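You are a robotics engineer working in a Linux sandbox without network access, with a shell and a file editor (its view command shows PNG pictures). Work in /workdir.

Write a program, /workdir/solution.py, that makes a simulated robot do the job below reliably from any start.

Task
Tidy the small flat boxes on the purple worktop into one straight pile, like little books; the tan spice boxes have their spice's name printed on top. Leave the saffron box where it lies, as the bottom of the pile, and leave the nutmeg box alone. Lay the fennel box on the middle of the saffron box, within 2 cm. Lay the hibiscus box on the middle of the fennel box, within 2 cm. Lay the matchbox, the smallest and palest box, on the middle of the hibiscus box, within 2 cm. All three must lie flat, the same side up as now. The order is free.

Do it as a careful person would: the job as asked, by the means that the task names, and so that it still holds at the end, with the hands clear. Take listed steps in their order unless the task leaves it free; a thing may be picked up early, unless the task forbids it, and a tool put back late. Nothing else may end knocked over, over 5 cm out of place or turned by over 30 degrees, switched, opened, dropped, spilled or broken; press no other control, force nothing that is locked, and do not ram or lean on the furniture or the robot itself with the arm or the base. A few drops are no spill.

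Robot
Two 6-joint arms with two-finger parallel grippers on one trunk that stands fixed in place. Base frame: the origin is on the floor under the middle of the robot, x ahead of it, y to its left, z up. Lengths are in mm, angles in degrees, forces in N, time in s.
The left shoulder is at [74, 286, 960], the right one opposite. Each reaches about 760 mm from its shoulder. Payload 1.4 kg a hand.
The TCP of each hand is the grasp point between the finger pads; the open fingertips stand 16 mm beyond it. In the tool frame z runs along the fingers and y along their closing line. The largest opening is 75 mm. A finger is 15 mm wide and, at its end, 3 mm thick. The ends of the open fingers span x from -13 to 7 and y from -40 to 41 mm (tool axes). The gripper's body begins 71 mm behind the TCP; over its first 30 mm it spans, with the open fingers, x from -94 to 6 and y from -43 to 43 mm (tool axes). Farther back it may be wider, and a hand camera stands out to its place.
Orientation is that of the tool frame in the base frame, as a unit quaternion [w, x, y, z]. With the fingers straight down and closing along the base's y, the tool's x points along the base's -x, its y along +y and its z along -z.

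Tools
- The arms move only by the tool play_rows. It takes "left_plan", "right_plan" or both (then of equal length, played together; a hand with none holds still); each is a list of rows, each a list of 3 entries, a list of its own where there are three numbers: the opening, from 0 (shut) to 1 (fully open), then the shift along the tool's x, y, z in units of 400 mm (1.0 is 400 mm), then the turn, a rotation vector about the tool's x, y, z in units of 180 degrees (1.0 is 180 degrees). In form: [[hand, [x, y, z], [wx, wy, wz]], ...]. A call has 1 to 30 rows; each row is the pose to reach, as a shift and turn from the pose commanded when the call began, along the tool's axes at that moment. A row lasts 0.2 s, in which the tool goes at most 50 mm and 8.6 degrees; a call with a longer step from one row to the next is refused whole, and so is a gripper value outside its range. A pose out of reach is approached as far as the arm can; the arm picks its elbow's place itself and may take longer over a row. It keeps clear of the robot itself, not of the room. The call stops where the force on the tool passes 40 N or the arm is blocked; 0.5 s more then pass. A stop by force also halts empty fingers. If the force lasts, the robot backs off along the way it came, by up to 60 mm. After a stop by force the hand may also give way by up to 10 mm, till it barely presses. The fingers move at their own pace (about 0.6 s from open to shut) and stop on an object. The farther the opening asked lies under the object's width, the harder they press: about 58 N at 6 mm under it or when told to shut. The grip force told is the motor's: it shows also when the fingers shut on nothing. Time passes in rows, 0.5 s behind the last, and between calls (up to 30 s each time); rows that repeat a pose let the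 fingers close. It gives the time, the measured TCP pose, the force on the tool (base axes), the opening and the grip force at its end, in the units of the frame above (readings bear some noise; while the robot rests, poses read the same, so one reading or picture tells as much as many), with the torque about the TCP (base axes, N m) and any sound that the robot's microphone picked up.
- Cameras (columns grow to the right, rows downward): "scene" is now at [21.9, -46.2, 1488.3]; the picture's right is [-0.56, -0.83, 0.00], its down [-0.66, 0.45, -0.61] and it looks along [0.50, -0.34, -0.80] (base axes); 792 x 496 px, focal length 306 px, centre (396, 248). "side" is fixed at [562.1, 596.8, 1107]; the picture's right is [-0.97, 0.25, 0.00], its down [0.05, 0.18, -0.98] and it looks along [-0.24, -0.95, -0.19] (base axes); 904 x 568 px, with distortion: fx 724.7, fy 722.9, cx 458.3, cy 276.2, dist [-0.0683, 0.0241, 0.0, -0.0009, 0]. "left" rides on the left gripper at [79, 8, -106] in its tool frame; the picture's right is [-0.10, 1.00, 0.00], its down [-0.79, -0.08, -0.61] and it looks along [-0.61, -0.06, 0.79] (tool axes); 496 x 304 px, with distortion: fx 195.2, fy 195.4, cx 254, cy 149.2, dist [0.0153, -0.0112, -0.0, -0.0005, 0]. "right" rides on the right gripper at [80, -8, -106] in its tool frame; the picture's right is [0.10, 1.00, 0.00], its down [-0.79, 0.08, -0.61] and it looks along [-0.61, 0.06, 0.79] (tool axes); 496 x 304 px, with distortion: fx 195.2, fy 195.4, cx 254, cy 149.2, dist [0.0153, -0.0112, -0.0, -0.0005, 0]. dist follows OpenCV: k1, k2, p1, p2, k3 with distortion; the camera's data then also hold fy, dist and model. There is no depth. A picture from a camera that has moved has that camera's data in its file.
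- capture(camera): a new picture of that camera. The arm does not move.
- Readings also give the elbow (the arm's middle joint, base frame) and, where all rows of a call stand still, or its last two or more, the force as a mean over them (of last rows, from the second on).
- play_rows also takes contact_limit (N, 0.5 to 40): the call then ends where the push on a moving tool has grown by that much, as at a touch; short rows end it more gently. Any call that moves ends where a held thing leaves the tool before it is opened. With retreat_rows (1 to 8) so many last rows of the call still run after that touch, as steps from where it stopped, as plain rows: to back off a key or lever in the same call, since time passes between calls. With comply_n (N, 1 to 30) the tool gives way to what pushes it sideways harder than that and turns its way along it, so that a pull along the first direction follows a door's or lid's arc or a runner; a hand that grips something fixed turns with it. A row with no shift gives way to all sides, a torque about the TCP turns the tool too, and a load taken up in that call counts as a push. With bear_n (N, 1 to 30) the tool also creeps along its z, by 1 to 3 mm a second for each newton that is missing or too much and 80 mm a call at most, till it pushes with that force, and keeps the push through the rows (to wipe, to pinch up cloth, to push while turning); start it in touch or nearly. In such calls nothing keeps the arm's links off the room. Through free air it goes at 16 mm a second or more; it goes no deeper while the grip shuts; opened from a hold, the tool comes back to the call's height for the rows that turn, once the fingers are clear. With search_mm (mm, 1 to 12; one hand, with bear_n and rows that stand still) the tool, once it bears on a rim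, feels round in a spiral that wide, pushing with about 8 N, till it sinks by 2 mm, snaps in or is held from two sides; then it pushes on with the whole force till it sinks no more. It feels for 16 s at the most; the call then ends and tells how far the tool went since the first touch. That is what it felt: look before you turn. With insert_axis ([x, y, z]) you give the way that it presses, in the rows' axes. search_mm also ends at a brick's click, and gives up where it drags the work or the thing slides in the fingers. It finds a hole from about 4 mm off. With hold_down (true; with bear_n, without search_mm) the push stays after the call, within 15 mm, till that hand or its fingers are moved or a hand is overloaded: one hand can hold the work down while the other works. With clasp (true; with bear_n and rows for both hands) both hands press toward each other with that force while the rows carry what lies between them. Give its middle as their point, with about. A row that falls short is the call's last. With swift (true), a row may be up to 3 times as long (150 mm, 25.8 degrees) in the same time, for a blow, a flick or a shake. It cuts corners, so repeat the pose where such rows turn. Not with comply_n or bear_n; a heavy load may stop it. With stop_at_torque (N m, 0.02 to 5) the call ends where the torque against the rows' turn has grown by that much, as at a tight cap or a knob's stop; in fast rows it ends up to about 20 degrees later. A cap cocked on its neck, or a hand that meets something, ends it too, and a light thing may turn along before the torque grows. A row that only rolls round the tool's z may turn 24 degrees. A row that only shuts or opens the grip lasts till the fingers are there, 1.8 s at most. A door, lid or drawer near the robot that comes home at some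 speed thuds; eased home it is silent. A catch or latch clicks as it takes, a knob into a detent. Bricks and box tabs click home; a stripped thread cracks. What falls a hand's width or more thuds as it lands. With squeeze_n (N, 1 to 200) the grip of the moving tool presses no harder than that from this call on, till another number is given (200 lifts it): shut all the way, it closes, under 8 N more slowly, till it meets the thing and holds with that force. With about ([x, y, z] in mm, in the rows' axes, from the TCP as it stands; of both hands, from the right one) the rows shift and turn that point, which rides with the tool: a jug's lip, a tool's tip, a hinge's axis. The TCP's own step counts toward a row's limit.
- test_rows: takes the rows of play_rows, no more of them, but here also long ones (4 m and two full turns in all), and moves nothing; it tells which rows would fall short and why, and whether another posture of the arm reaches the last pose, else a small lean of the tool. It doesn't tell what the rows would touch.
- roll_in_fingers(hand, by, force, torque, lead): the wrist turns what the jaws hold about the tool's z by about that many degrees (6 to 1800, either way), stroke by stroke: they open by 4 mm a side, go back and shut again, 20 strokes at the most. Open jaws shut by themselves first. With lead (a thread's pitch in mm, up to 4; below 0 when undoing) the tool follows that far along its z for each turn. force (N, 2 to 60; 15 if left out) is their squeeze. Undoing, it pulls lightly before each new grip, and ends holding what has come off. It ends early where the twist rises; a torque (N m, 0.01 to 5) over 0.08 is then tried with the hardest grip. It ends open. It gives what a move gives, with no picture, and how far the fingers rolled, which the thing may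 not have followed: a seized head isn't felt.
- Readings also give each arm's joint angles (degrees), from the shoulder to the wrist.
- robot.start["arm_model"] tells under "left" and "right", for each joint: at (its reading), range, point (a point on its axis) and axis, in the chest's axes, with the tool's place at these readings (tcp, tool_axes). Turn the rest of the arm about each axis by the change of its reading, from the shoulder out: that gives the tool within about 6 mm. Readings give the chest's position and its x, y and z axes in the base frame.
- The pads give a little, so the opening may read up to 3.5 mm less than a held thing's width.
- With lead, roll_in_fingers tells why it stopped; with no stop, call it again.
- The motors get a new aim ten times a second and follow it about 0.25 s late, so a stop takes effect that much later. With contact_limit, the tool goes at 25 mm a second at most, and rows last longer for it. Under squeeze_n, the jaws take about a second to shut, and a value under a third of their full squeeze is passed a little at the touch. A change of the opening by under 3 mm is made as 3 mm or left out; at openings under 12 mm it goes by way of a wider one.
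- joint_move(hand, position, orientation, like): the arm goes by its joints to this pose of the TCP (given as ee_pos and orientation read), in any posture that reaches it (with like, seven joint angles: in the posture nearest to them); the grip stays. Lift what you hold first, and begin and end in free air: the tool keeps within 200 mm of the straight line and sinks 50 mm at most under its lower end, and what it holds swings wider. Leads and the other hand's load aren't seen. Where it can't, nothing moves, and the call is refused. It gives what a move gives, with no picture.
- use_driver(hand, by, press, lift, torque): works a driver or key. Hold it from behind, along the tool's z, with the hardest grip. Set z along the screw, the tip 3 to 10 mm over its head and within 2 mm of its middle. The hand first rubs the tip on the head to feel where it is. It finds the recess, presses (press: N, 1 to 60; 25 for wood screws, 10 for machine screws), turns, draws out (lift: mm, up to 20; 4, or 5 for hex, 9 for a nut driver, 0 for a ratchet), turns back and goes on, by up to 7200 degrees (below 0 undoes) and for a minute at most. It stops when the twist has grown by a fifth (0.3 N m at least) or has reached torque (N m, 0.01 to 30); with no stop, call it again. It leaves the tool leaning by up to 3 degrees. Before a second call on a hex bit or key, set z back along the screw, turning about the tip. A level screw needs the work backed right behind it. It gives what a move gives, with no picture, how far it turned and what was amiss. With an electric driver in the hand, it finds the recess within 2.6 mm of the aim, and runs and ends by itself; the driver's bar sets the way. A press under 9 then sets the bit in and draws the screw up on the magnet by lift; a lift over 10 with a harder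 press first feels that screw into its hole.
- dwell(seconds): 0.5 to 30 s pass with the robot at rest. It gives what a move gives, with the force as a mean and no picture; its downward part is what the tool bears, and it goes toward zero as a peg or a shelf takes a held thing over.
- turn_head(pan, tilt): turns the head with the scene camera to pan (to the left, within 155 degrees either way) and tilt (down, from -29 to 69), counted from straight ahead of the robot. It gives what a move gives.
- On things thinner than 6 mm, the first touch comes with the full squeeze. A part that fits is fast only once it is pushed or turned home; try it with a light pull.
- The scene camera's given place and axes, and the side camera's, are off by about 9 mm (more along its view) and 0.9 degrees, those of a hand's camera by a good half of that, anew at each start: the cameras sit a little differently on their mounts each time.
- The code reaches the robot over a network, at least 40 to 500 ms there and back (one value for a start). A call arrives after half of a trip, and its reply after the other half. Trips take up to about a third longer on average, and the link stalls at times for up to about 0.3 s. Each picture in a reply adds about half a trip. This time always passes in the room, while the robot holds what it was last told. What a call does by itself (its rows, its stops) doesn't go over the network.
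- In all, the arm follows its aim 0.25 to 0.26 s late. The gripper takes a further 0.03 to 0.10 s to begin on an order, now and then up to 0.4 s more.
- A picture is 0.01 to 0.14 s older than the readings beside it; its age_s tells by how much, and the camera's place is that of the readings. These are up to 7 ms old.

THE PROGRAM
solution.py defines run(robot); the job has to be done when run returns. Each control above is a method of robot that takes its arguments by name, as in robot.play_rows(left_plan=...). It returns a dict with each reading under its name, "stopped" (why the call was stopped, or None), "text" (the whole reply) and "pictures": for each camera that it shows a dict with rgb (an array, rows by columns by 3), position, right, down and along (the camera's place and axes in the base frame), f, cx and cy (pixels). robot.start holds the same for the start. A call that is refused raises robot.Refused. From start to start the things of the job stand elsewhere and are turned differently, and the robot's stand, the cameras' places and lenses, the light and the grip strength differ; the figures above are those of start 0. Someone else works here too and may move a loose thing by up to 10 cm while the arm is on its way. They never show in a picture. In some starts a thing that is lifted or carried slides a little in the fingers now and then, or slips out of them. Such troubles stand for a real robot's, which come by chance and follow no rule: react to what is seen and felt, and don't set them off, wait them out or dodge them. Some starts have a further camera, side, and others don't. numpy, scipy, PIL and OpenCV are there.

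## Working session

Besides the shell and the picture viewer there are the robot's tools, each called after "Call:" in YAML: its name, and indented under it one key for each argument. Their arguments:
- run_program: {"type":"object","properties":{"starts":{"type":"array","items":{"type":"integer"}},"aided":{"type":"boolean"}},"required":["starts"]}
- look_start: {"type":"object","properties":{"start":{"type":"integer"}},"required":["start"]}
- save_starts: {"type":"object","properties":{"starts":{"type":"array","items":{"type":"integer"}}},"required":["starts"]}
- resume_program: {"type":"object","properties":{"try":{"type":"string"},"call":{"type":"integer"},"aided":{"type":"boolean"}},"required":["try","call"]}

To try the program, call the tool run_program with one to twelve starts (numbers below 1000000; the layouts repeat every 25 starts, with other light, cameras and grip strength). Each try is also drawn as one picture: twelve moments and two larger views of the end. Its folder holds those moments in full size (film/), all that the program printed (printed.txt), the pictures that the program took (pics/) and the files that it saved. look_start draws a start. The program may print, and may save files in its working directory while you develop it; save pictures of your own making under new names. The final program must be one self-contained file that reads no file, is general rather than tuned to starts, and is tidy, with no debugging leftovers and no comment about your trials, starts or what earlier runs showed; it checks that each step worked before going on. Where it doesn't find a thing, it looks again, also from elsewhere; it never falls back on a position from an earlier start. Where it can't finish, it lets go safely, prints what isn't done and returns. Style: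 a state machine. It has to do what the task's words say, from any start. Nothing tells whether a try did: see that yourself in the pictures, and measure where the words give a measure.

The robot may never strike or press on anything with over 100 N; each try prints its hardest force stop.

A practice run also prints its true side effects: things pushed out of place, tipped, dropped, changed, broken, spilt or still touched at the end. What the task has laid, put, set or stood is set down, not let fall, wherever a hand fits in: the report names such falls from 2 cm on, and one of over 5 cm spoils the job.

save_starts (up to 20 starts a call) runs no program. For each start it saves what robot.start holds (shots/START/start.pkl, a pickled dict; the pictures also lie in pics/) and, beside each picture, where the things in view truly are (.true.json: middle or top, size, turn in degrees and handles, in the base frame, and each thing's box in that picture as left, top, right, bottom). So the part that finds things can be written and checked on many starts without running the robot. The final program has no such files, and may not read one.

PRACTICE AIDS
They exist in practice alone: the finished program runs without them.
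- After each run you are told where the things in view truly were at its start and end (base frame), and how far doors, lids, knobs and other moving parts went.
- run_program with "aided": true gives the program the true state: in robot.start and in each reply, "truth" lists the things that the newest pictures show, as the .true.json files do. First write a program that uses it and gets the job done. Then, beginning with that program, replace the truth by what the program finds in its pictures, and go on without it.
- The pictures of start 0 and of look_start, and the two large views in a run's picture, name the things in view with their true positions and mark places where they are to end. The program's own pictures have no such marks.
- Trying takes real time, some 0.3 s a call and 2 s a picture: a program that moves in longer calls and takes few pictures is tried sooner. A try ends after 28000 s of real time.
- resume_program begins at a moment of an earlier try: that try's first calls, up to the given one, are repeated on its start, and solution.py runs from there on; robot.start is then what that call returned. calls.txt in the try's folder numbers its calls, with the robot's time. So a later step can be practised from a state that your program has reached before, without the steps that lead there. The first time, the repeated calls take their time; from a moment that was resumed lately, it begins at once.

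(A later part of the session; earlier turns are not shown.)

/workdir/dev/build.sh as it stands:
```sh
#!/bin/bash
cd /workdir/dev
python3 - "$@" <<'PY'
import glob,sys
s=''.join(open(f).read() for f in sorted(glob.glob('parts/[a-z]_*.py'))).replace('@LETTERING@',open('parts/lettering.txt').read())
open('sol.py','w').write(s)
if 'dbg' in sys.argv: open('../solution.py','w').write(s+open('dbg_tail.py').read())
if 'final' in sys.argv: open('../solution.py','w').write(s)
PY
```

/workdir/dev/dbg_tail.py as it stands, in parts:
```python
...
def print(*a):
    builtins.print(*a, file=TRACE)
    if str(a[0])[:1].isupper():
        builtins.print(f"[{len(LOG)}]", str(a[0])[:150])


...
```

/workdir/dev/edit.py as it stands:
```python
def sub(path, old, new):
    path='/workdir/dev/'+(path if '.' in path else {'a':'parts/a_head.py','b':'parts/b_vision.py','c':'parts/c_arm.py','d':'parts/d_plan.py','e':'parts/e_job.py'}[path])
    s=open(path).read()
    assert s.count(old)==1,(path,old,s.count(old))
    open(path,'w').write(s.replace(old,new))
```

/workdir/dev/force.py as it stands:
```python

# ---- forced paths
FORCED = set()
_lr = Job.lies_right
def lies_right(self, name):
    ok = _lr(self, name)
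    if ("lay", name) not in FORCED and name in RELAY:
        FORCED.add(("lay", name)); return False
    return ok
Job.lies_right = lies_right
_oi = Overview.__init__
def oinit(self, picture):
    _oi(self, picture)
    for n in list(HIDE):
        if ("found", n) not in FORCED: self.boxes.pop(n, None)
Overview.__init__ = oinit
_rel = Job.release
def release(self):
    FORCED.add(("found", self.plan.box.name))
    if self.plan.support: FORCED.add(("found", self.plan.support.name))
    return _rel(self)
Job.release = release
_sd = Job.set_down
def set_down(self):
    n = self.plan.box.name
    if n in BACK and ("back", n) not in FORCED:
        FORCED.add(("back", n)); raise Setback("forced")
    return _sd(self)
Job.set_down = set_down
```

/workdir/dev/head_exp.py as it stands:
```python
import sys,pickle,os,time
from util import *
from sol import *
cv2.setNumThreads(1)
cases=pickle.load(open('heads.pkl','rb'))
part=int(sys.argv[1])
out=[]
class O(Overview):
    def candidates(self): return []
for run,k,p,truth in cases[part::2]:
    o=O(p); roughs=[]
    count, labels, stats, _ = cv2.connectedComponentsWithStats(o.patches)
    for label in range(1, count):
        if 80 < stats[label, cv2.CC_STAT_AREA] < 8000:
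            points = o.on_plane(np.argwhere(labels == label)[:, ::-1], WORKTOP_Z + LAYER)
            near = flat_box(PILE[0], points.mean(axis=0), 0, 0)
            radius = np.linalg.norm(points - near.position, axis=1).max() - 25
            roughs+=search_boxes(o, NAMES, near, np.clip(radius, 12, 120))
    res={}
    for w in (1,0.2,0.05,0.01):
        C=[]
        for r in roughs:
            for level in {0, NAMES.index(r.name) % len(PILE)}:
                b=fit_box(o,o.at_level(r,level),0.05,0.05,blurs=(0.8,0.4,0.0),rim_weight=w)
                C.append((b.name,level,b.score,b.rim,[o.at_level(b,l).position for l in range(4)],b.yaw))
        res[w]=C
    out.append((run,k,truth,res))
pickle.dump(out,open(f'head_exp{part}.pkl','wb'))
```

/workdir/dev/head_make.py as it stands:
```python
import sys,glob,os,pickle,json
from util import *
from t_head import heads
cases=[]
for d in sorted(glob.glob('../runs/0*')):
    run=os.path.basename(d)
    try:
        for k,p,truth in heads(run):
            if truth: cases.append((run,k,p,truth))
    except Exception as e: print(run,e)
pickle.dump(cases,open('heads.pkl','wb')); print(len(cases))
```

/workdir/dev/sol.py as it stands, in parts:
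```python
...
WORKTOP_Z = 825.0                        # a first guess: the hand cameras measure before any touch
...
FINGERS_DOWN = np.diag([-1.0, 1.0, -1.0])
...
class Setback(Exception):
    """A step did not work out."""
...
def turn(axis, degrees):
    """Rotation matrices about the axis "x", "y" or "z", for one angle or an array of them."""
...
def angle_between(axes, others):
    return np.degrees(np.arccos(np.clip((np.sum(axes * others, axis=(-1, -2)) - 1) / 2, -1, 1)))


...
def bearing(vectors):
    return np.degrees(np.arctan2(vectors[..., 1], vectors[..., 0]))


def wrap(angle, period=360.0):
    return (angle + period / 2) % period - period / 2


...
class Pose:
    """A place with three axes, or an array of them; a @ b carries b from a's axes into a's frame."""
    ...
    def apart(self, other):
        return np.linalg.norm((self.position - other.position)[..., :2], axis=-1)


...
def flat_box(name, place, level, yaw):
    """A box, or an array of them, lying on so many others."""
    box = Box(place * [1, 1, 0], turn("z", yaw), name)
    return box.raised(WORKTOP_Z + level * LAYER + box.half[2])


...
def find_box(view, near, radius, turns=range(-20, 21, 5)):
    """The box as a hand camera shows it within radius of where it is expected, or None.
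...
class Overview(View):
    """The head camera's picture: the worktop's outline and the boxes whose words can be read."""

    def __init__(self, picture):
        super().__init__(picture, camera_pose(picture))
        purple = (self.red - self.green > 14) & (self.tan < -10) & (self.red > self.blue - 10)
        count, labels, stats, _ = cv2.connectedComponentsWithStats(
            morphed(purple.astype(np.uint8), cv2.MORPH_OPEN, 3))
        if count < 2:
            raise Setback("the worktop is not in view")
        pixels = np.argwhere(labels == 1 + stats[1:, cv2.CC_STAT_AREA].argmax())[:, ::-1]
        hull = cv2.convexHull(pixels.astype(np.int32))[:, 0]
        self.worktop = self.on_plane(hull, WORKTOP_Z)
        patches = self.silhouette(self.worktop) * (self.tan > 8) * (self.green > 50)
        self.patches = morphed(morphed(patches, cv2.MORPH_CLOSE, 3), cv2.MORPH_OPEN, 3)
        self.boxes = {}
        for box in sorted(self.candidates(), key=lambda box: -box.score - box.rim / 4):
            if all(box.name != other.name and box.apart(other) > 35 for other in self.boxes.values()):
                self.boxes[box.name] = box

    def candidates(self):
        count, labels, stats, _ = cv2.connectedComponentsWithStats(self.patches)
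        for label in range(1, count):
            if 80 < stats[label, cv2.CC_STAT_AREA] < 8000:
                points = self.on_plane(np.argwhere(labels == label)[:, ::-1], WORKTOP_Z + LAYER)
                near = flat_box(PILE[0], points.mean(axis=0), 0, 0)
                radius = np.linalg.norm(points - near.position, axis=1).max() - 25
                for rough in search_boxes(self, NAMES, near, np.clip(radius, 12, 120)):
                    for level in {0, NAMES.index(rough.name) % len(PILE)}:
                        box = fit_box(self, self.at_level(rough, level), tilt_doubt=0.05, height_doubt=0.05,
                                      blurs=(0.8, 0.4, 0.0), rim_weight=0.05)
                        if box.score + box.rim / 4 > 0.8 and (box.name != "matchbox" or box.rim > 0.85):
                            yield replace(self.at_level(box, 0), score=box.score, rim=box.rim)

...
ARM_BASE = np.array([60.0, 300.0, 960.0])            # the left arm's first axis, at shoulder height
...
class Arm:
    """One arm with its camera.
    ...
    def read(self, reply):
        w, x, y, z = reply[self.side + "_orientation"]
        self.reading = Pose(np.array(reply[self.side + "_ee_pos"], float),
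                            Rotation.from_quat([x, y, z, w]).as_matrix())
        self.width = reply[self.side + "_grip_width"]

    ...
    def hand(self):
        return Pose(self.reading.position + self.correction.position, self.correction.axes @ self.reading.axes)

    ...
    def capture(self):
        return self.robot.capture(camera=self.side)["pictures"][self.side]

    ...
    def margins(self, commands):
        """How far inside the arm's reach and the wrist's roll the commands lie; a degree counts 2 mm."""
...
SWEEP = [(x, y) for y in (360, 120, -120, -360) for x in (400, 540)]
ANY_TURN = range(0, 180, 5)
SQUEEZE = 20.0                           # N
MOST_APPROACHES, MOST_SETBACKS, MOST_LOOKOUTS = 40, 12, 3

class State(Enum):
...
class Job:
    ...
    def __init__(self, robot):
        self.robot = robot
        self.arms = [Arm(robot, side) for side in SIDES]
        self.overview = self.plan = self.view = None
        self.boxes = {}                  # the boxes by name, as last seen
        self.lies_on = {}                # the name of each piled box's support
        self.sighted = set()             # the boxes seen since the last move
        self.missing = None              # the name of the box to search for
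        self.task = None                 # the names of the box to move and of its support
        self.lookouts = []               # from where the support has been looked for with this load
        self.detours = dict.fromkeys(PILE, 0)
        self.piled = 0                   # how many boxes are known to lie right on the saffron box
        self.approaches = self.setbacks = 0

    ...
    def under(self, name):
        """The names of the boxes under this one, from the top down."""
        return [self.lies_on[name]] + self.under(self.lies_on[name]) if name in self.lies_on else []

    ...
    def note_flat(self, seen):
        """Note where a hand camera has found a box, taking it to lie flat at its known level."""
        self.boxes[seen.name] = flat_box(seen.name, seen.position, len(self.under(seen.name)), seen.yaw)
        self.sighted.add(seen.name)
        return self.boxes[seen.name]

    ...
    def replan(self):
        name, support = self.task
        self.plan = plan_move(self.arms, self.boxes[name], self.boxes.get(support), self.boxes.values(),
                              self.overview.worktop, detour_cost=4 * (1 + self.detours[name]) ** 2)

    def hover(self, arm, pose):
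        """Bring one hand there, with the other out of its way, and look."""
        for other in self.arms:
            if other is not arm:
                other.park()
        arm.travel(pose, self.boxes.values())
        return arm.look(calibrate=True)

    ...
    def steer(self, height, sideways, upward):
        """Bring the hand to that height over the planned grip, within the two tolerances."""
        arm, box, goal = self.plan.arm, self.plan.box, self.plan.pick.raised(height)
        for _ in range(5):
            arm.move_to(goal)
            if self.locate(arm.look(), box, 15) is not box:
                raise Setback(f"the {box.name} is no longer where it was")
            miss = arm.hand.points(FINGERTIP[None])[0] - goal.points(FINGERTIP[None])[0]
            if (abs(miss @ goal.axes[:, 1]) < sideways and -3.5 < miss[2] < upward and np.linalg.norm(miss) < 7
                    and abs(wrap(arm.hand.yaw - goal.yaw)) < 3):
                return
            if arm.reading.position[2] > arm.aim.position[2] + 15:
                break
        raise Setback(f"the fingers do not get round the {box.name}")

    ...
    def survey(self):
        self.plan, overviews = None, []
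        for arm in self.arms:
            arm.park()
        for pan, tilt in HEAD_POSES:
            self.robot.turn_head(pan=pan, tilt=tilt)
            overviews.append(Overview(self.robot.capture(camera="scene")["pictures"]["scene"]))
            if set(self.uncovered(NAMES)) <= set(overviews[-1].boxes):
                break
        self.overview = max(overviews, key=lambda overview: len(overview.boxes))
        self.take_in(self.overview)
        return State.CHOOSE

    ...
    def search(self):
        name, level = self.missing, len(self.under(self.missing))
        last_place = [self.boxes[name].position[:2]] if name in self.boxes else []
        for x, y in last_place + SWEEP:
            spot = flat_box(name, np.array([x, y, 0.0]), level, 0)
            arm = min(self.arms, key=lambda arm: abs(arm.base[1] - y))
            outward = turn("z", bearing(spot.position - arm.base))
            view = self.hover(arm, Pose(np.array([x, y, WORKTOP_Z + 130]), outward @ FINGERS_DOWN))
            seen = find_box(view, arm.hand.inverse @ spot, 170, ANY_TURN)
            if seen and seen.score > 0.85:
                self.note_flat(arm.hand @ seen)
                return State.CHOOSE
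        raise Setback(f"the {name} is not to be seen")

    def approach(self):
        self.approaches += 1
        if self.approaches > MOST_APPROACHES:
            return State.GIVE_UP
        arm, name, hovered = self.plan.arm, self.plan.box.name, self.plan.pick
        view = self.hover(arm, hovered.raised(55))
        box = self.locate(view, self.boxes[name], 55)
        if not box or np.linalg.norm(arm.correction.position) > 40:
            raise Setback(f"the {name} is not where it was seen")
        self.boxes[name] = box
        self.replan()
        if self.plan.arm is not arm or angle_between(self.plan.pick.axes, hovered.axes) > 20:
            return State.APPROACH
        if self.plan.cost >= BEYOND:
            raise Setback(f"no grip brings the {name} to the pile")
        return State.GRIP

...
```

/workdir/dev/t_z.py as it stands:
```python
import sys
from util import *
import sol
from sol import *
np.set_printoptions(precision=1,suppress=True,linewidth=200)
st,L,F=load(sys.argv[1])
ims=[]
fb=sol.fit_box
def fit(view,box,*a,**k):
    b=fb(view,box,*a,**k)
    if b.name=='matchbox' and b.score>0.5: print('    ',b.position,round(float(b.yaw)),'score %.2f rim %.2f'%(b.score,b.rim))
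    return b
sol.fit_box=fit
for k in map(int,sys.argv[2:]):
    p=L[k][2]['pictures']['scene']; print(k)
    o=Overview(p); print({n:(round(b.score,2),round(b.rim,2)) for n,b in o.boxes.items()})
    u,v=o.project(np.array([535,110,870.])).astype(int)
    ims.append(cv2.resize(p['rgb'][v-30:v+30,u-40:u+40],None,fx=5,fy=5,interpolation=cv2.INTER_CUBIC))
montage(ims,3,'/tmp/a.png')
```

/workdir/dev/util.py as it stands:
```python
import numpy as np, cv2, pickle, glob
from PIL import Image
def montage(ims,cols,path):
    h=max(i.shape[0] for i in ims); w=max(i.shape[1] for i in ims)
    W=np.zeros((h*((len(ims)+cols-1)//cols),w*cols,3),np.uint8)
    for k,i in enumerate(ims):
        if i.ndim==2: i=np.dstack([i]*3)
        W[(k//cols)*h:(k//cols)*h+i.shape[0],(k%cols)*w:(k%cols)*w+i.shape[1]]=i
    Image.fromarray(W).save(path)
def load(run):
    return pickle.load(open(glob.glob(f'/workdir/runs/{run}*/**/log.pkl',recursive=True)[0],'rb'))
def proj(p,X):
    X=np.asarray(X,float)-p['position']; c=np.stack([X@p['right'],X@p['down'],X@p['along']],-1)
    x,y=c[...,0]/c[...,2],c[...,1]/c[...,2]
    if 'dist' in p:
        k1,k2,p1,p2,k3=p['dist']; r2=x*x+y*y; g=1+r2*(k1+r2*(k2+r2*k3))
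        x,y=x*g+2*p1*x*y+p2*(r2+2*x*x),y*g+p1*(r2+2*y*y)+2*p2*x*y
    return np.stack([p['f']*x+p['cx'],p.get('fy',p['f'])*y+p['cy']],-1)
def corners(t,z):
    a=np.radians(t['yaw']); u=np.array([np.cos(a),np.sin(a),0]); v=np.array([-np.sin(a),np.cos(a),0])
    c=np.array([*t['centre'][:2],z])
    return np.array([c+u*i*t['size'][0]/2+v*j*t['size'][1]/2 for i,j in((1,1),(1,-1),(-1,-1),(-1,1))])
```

```bash
cd /workdir/dev; ./build.sh; python3 head_make.py; sed -i 's/for w in (1,0.2,0.05,0.01)/for w in (1,0.3,0.05)/' head_exp.py; (OMP_NUM_THREADS=1 OPENBLAS_NUM_THREADS=1 python3 head_exp.py 0 & OMP_NUM_THREADS=1 OPENBLAS_NUM_THREADS=1 python3 head_exp.py 1; wait); cat > head_ev2.py <<'E'
import pickle,numpy as np
np.set_printoptions(precision=2,suppress=True,linewidth=200)
D=pickle.load(open('head_exp0.pkl','rb'))+pickle.load(open('head_exp1.pkl','rb'))
for w in D[0][3]:
    G={0:[],1:[]};B=[]
    for run,k,truth,res in D:
        t=truth.get('matchbox')
        if not t: continue
        lv=min(int((t['centre'][2]-825)//16),3)
        C=[c for c in res[w] if c[0]=='matchbox']
        good=[c for c in C if np.linalg.norm(c[4][lv][:2]-t['centre'][:2])<25]
        B+=[(c[2],c[3],run,k) for c in C if np.linalg.norm(c[4][lv][:2]-t['centre'][:2])>=25]
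        if t['tilt']<3: G[lv>0].append(max([(c[2],c[3],run,k) for c in good],key=lambda c:c[0]+c[1]/4,default=(0,0,run,k)))
    print('w',w)
    for lv in G:
        g=np.array([x[:2] for x in G[lv]]); print(' level',lv,len(g),'score',np.percentile(g[:,0],[0,2,5,20,50]),'rim',np.percentile(g[:,1],[0,2,5,20,50]))
        print('    ',[(round(float(a),2),round(float(b),2),r,k) for a,b,r,k in sorted(G[lv],key=lambda c:c[0]+c[1]/4)[:7]])
    print(' bad',[(round(float(a),2),round(float(b),2),r,k) for a,b,r,k in sorted(B,key=lambda c:-c[0]-c[1]/4)[:8]])
    print(' bad',[(round(float(a),2),round(float(b),2),r,k) for a,b,r,k in sorted(B,key=lambda c:-c[0]-c[1]/2)[:8]])
E
python3 head_ev2.py
```

```text
002_start0 list index out of range
004_start2 list index out of range
012_start0 list index out of range
199
w 1
 level 0 155 score [0.   0.85 0.85 0.89 0.92] rim [0.   0.98 0.99 1.   1.  ]
     [(0.0, 0.0, '009_start1', 188), (0.84, 1.0, '007_start4', 5), (0.84, 1.0, '007_start4', 36), (0.85, 1.0, '007_start4', 65), (0.85, 1.0, '008_start4', 5), (0.85, 1.0, '009_start4', 5), (0.85, 1.0, '008_start4', 240)]
 level 1 39 score [0.81 0.82 0.84 0.87 0.9 ] rim [0.5  0.61 0.65 0.92 0.99]
     [(0.87, 0.65, '011_start11', 139), (0.93, 0.5, '013_start27', 282), (0.81, 1.0, '011_start5', 122), (0.83, 1.0, '010_start5', 212), (0.9, 0.7, '011_start11', 141), (0.84, 0.97, '011_start6', 94), (0.86, 0.9, '009_start4', 109)]
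 bad [(0.89, 0.59, '011_start8', 69), (0.87, 0.6, '011_start8', 69), (0.87, 0.61, '013_start38', 254), (0.79, 0.8, '008_start0', 38), (0.78, 0.8, '008_start0', 38), (0.83, 0.56, '008_start0', 70), (0.83, 0.56, '008_start0', 70), (0.82, 0.6, '010_start0', 140)]
 bad [(0.79, 0.8, '008_start0', 38), (0.89, 0.59, '011_start8', 69), (0.78, 0.8, '008_start0', 38), (0.87, 0.6, '011_start8', 69), (0.87, 0.61, '013_start38', 254), (0.77, 0.75, '013_start38', 254), (0.75, 0.78, '008_start0', 70), (0.82, 0.6, '010_start0', 140)]
w 0.3
 level 0 155 score [0.   0.84 0.85 0.89 0.92] rim [0. 1. 1. 1. 1.]
     [(0.0, 0.0, '009_start1', 188), (0.84, 1.0, '007_start4', 5), (0.84, 1.0, '007_start4', 36), (0.84, 1.0, '008_start4', 5), (0.84, 1.0, '009_start4', 5), (0.84, 1.0, '008_start4', 240), (0.84, 1.0, '009_start4', 36)]
 level 1 39 score [0.8  0.81 0.83 0.87 0.9 ] rim [0.65 0.7  0.71 0.86 0.99]
     [(0.85, 0.79, '011_start11', 139), (0.8, 1.0, '011_start5', 122), (0.81, 1.0, '010_start5', 212), (0.86, 0.85, '009_start4', 109), (0.9, 0.71, '011_start11', 141), (0.83, 1.0, '013_start37', 282), (0.89, 0.8, '011_start6', 94)]
 bad [(0.89, 0.6, '011_start8', 69), (0.89, 0.6, '013_start38', 254), (0.87, 0.6, '011_start8', 69), (0.79, 0.8, '008_start0', 38), (0.8, 0.75, '013_start38', 254), (0.78, 0.8, '008_start0', 38), (0.83, 0.57, '008_start0', 70), (0.77, 0.78, '008_start0', 70)]
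 bad [(0.79, 0.8, '008_start0', 38), (0.89, 0.6, '011_start8', 69), (0.89, 0.6, '013_start38', 254), (0.78, 0.8, '008_start0', 38), (0.8, 0.75, '013_start38', 254), (0.87, 0.6, '011_start8', 69), (0.77, 0.78, '008_start0', 70), (0.74, 0.78, '008_start0', 70)]
w 0.05
 level 0 155 score [0.   0.82 0.83 0.88 0.91] rim [0.   0.99 1.   1.   1.  ]
     [(0.0, 0.0, '009_start1', 188), (0.82, 1.0, '010_start4', 67), (0.84, 0.94, '006_start29', 3), (0.82, 1.0, '008_start4', 5), (0.82, 1.0, '009_start4', 5), (0.82, 1.0, '008_start4', 107), (0.82, 1.0, '010_start4', 34)]
 level 1 39 score [0.76 0.77 0.77 0.85 0.89] rim [0.59 0.64 0.68 0.9  0.99]
     [(0.76, 0.71, '009_start4', 109), (0.77, 1.0, '010_start5', 212), (0.77, 1.0, '013_start37', 282), (0.79, 1.0, '011_start5', 122), (0.79, 1.0, '010_start4', 100), (0.81, 1.0, '011_start0', 225), (0.89, 0.69, '011_start11', 141)]
 bad [(0.89, 0.76, '013_start38', 254), (0.93, 0.47, '013_start38', 254), (0.89, 0.61, '011_start8', 69), (0.88, 0.6, '011_start8', 69), (0.91, 0.46, '010_start0', 37), (0.91, 0.46, '010_start0', 37), (0.82, 0.79, '008_start0', 70), (0.86, 0.53, '011_start0', 225)]
 bad [(0.89, 0.76, '013_start38', 254), (0.82, 0.79, '008_start0', 70), (0.89, 0.61, '011_start8', 69), (0.79, 0.81, '008_start0', 38), (0.79, 0.8, '008_start0', 38), (0.8, 0.78, '008_start0', 70), (0.88, 0.6, '011_start8', 69), (0.93, 0.47, '013_start38', 254)]
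```

```bash
cd /workdir/dev; cat > /tmp/e.py <<'E'
import sys; sys.path.insert(0,'/workdir/dev')
from edit import sub
sub('b','''    """The head camera's picture: the worktop's outline and the boxes whose words can be read."""

    def __init__(self, picture):
''','''    """The head camera's picture: the worktop's outline and the boxes whose words can be read.

    The matchbox is told by its outline too, of which less shows on the pile than on the purple.
    """

    def __init__(self, picture, matchbox_piled):
''')
sub('b','''        for box in sorted(self.candidates(), key=lambda box: -box.score - box.rim / 4):
            if all(box.name != other.name and box.apart(other) > 35 for other in self.boxes.values()):
''','''        for box in sorted(self.candidates(), key=lambda box: -box.score - box.rim / 4):
            if box.name == "matchbox" and box.rim < (0.55 if matchbox_piled else 0.85):
                continue
            if all(box.name != other.name and box.apart(other) > 35 for other in self.boxes.values()):
''')
sub('b','''                                      blurs=(0.8, 0.4, 0.0), rim_weight=0.05)
                        if box.score + box.rim / 4 > 0.8 and (box.name != "matchbox" or box.rim > 0.85):
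''','''                                      blurs=(0.8, 0.4, 0.0), rim_weight=0.3 if rough.name == "matchbox" else 0.05)
                        if box.score + box.rim / 4 > 0.8:
''')
sub('e','''            overviews.append(Overview(self.robot.capture(camera="scene")["pictures"]["scene"]))
''','''            picture = self.robot.capture(camera="scene")["pictures"]["scene"]
            overviews.append(Overview(picture, "matchbox" in self.lies_on))
''')
sub('e','''        name, level = self.missing, len(self.under(self.missing))
        last_place = [self.boxes[name].position[:2]] if name in self.boxes else []
        for x, y in last_place + SWEEP:
            spot = flat_box(name, np.array([x, y, 0.0]), level, 0)
            arm = min(self.arms, key=lambda arm: abs(arm.base[1] - y))
            outward = turn("z", bearing(spot.position - arm.base))
            view = self.hover(arm, Pose(np.array([x, y, WORKTOP_Z + 130]), outward @ FINGERS_DOWN))
            seen = find_box(view, arm.hand.inverse @ spot, 170, ANY_TURN)
            if seen and seen.score > 0.85:
                self.note_flat(arm.hand @ seen)
                return State.CHOOSE
        raise Setback(f"the {name} is not to be seen")
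''','''        name, last = self.missing, self.boxes.get(self.missing)
        spots = [flat_box(name, np.array([x, y, 0.0]), 0, 0) for x, y in SWEEP]
        for spot in ([last] if last else []) + spots:
            arm = min(self.arms, key=lambda arm: abs(arm.base[1] - spot.position[1]))
            axes = turn("z", bearing(spot.position - arm.base)) @ turn("y", -25) @ FINGERS_DOWN
            view = self.hover(arm, Pose(spot.position - 130 * axes[:, 2], axes))
            seen = find_box(view, arm.hand.inverse @ spot, 170, ANY_TURN)
            if seen and seen.score > 0.85:
                seen = arm.hand @ seen
                if last and seen.apart(last) < 25:           # no more than the hand's own error
                    seen = replace(seen, position=last.position)
                self.note_flat(seen)
                return State.CHOOSE
        print(f"The {name} is not to be seen lying face up.")
        self.vain_searches += 1
        return State.SURVEY if self.vain_searches < MOST_VAIN_SEARCHES else State.GIVE_UP
''')
sub('e','MOST_APPROACHES, MOST_SETBACKS, MOST_LOOKOUTS = 40, 12, 3','MOST_APPROACHES, MOST_SETBACKS, MOST_LOOKOUTS, MOST_VAIN_SEARCHES = 40, 12, 3, 2')
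sub('e','self.approaches = self.setbacks = 0','self.approaches = self.setbacks = self.vain_searches = 0')
sub('e','''        self.boxes[name] = box
        self.replan()
        if self.plan.arm is not arm or angle_between(self.plan.pick.axes, hovered.axes) > 20:
            return State.APPROACH
''','''        as_expected, self.boxes[name] = box is self.plan.box, box
        self.replan()
        if not as_expected or self.plan.arm is not arm or angle_between(self.plan.pick.axes, hovered.axes) > 20:
            return State.APPROACH
''')
sub('e','''            if (abs(miss @ goal.axes[:, 1]) < sideways and -3.5 < miss[2] < upward and np.linalg.norm(miss) < 7
                    and abs(wrap(arm.hand.yaw - goal.yaw)) < 3):
''','''            if (abs(miss @ goal.axes[:, 1]) < sideways and -upward - 2 < miss[2] < upward
                    and np.linalg.norm(miss[:2]) < 7 and abs(wrap(arm.hand.yaw - goal.yaw)) < 3):
''')
sub('/workdir/dev/force.py','''def oinit(self, picture):
    _oi(self, picture)''','''def oinit(self, picture, piled):
    _oi(self, picture, piled)''')
E
python3 /tmp/e.py; ./build.sh dbg; grep -n "Overview(" *.py | head; python3 - <<'E'
import sys; sys.path.insert(0,'/workdir/dev')
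from sol import *
a=Arm.__new__(Arm); a.base=ARM_BASE
for x,y in SWEEP[:4]+[(620,0),(620,300),(330,200)]:
  for lv in (0,3):
    spot=flat_box('matchbox',np.array([x,y,0.]),lv,0)
    axes = turn("z", bearing(spot.position - a.base)) @ turn("y", -25) @ FINGERS_DOWN
    print(x,y,lv,np.round(a.margins(Pose(spot.position-130*axes[:,2],axes))))
E
```

```text
sol.py:494:class Overview(View):
sol.py:1084:            overviews.append(Overview(picture, "matchbox" in self.lies_on))
t_head.py:19:        t0=time.time(); ov=Overview(p); t1=time.time()
t_over.py:15:        p=l[2]['pictures']['scene']; ov=Overview(p)
t_plan.py:15:    t0=time.time(); ov=Overview(r['pictures']['scene']); t1=time.time()
t_z.py:16:    o=Overview(p); print({n:(round(b.score,2),round(b.rim,2)) for n,b in o.boxes.items()})
400 360 0 [ 91. 236.]
400 360 3 [ 69. 236.]
540 360 0 [ 85. 236.]
540 360 3 [ 63. 236.]
400 120 0 [ 93. 236.]
400 120 3 [ 71. 236.]
540 120 0 [ 77. 236.]
540 120 3 [ 51. 236.]
620 0 0 [-31. 236.]
620 0 3 [-53. 236.]
620 300 0 [ 36. 236.]
620 300 3 [ 12. 236.]
330 200 0 [ 84. 236.]
330 200 3 [ 62. 236.]Traceback (most recent call last):
  File "/tmp/e.py", line 74, in <module>
    sub('/workdir/dev/force.py','''def oinit(self, picture):
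    ~~~^^^^^^^^^^^^^^^^^^^^^^^^^^^^^^^^^^^^^^^^^^^^^^^^^^^^^
        _oi(self, picture)''','''def oinit(self, picture, piled):
        ^^^^^^^^^^^^^^^^^^^^^^^^^^^^^^^^^^^^^^^^^^^^^^^^^^^^^^^^^
        _oi(self, picture, piled)''')
        ^^^^^^^^^^^^^^^^^^^^^^^^^^^^^
  File "/workdir/dev/edit.py", line 3, in sub
    s=open(path).read()
      ~~~~^^^^^^
FileNotFoundError: [Errno 2] No such file or directory: '/workdir/dev//workdir/dev/force.py'
```

```bash
cd /workdir/dev; sed -i 's/def oinit(self, picture):/def oinit(self, picture, piled):/; s/_oi(self, picture)/_oi(self, picture, piled)/' force.py; sed -i 's/Overview(p)/Overview(p,True)/' t_head.py t_over.py t_z.py; ./build.sh dbg; cat force.py >> ../solution.py; echo 'RELAY=(); HIDE=("saffron box","fennel box","matchbox"); BACK=()' >> ../solution.py; python3 -c "import ast;ast.parse(open('../solution.py').read())"
```

```text
(no output)
```

Call:
run_program:
  starts: [28,32,39]
  aided: true

```text
start 28: the program ran to its end; ended at 249 s after 146 calls; force stops 0; side effects: none; picture: runs/014_start28/film.png
truly, at the start (base frame, mm): fennel box middle [417.0, -196.0, 833.0], turned -90.0 degrees; saffron box middle [515.0, -132.0, 833.0], turned -153.0 degrees; hibiscus box middle [427.0, 89.0, 833.0], turned -90.0 degrees; matchbox middle [411.0, -27.0, 832.0], turned 65.0 degrees; nutmeg box middle [590.0, 22.0, 833.0], turned -90.0 degrees
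truly, at the end (base frame, mm): fennel box middle [518.0, -129.0, 849.0], turned -153.0 degrees; saffron box middle [516.0, -132.0, 833.0], turned -153.0 degrees; hibiscus box middle [518.0, -130.0, 865.0], turned -153.0 degrees; matchbox middle [517.0, -131.0, 880.0], turned 27.0 degrees; oven knob middle [272.0, 768.0, 734.0], turned to 0.0 degrees (shut 0.0, open 210.0)
truly, parts that move: oven knob turns from 0 (shut) to 210 (open) degrees: 0 at the start, 0 to 0 on the way, 0 at the end; cooker gas valve turns from 0 (shut) to 90 (open) degrees: 0 at the start, 0 to 0 on the way, 0 at the end; middle corner cupboard door turns from 0 (shut) to 100 (open) degrees: 0 at the start, 0 to 0 on the way, 0 at the end
[70] The fennel box lies 2 mm from the middle of the saffron box.
[114] The hibiscus box lies 0 mm from the middle of the fennel box.
[146] The matchbox lies 2 mm from the middle of the hibiscus box.
[146] The pile is done.
calls 146 clock 248.2 setbacks 0 detours 0

start 32: the program ran to its end; ended at 212 s after 138 calls; force stops 0; side effects: none; picture: runs/014_start32/film.png
truly, at the start (base frame, mm): fennel box middle [567.0, -146.0, 833.0], turned -90.0 degrees; saffron box middle [509.0, -29.0, 833.0], turned 178.0 degrees; hibiscus box middle [424.0, 226.0, 833.0], turned -90.0 degrees; matchbox middle [422.0, 74.0, 832.0], turned 155.0 degrees; nutmeg box middle [690.0, 34.0, 833.0], turned -90.0 degrees
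truly, at the end (base frame, mm): fennel box middle [512.0, -29.0, 849.0], turned 177.0 degrees; saffron box middle [511.0, -29.0, 833.0], turned 177.0 degrees; hibiscus box middle [511.0, -31.0, 865.0], turned -3.0 degrees; matchbox middle [512.0, -32.0, 880.0], turned 178.0 degrees; oven knob middle [371.0, 768.0, 734.0], turned to 0.0 degrees (shut 0.0, open 210.0)
truly, parts that move: oven knob turns from 0 (shut) to 210 (open) degrees: 0 at the start, 0 to 0 on the way, 0 at the end; middle corner cupboard door turns from 0 (shut) to 100 (open) degrees: 0 at the start, 0 to 0 on the way, 0 at the end; left corner cupboard door turns from 0 (shut) to 100 (open) degrees: 0 at the start, 0 to 0 on the way, 0 at the end
[68] The fennel box lies 0 mm from the middle of the saffron box.
[109] The hibiscus box lies 2 mm from the middle of the fennel box.
[138] The matchbox lies 2 mm from the middle of the hibiscus box.
[138] The pile is done.
calls 138 clock 211.9 setbacks 0 detours 0

start 39: the program ran to its end; ended at 424 s after 224 calls; force stops 0; side effects: none; picture: runs/014_start39/film.png
truly, at the start (base frame, mm): fennel box middle [430.0, -310.0, 833.0], turned -90.0 degrees; saffron box middle [516.0, 69.0, 833.0], turned -10.0 degrees; hibiscus box middle [508.0, 164.0, 833.0], turned -90.0 degrees; matchbox middle [512.0, -100.0, 832.0], turned -152.0 degrees; nutmeg box middle [640.0, -43.0, 833.0], turned -90.0 degrees
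truly, at the end (base frame, mm): fennel box middle [507.0, 67.0, 849.0], turned -10.0 degrees; saffron box middle [517.0, 69.0, 833.0], turned -11.0 degrees; hibiscus box middle [506.0, 66.0, 865.0], turned -10.0 degrees; matchbox middle [506.0, 63.0, 880.0], turned 170.0 degrees; oven knob middle [322.0, 718.0, 734.0], turned to 0.0 degrees (shut 0.0, open 210.0); front right burner knob middle [322.0, 805.0, 734.0], turned to 0.0 degrees (shut 0.0, open 160.0)
truly, parts that move: oven knob turns from 0 (shut) to 210 (open) degrees: 0 at the start, 0 to 0 on the way, 0 at the end; cooker gas valve turns from 0 (shut) to 90 (open) degrees: 0 at the start, 0 to 0 on the way, 0 at the end; front right burner knob turns from 0 (shut) to 160 (open) degrees: 0 at the start, 0 to 0 on the way, 0 at the end; middle corner cupboard door turns from 0 (shut) to 100 (open) degrees: 0 at the start, 0 to 0 on the way, 0 at the end
[105] The fennel box lies 13 mm from the middle of the saffron box.
[155] The hibiscus box lies 5 mm from the middle of the fennel box.
[193] The hibiscus box lies 5 mm from the middle of the fennel box.
[224] The matchbox lies 3 mm from the middle of the hibiscus box.
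[224] The pile is done.
calls 224 clock 423.5 setbacks 0 detours 2
```

```bash
cd /workdir/dev; ./build.sh dbg
```

```text
(no output)
```

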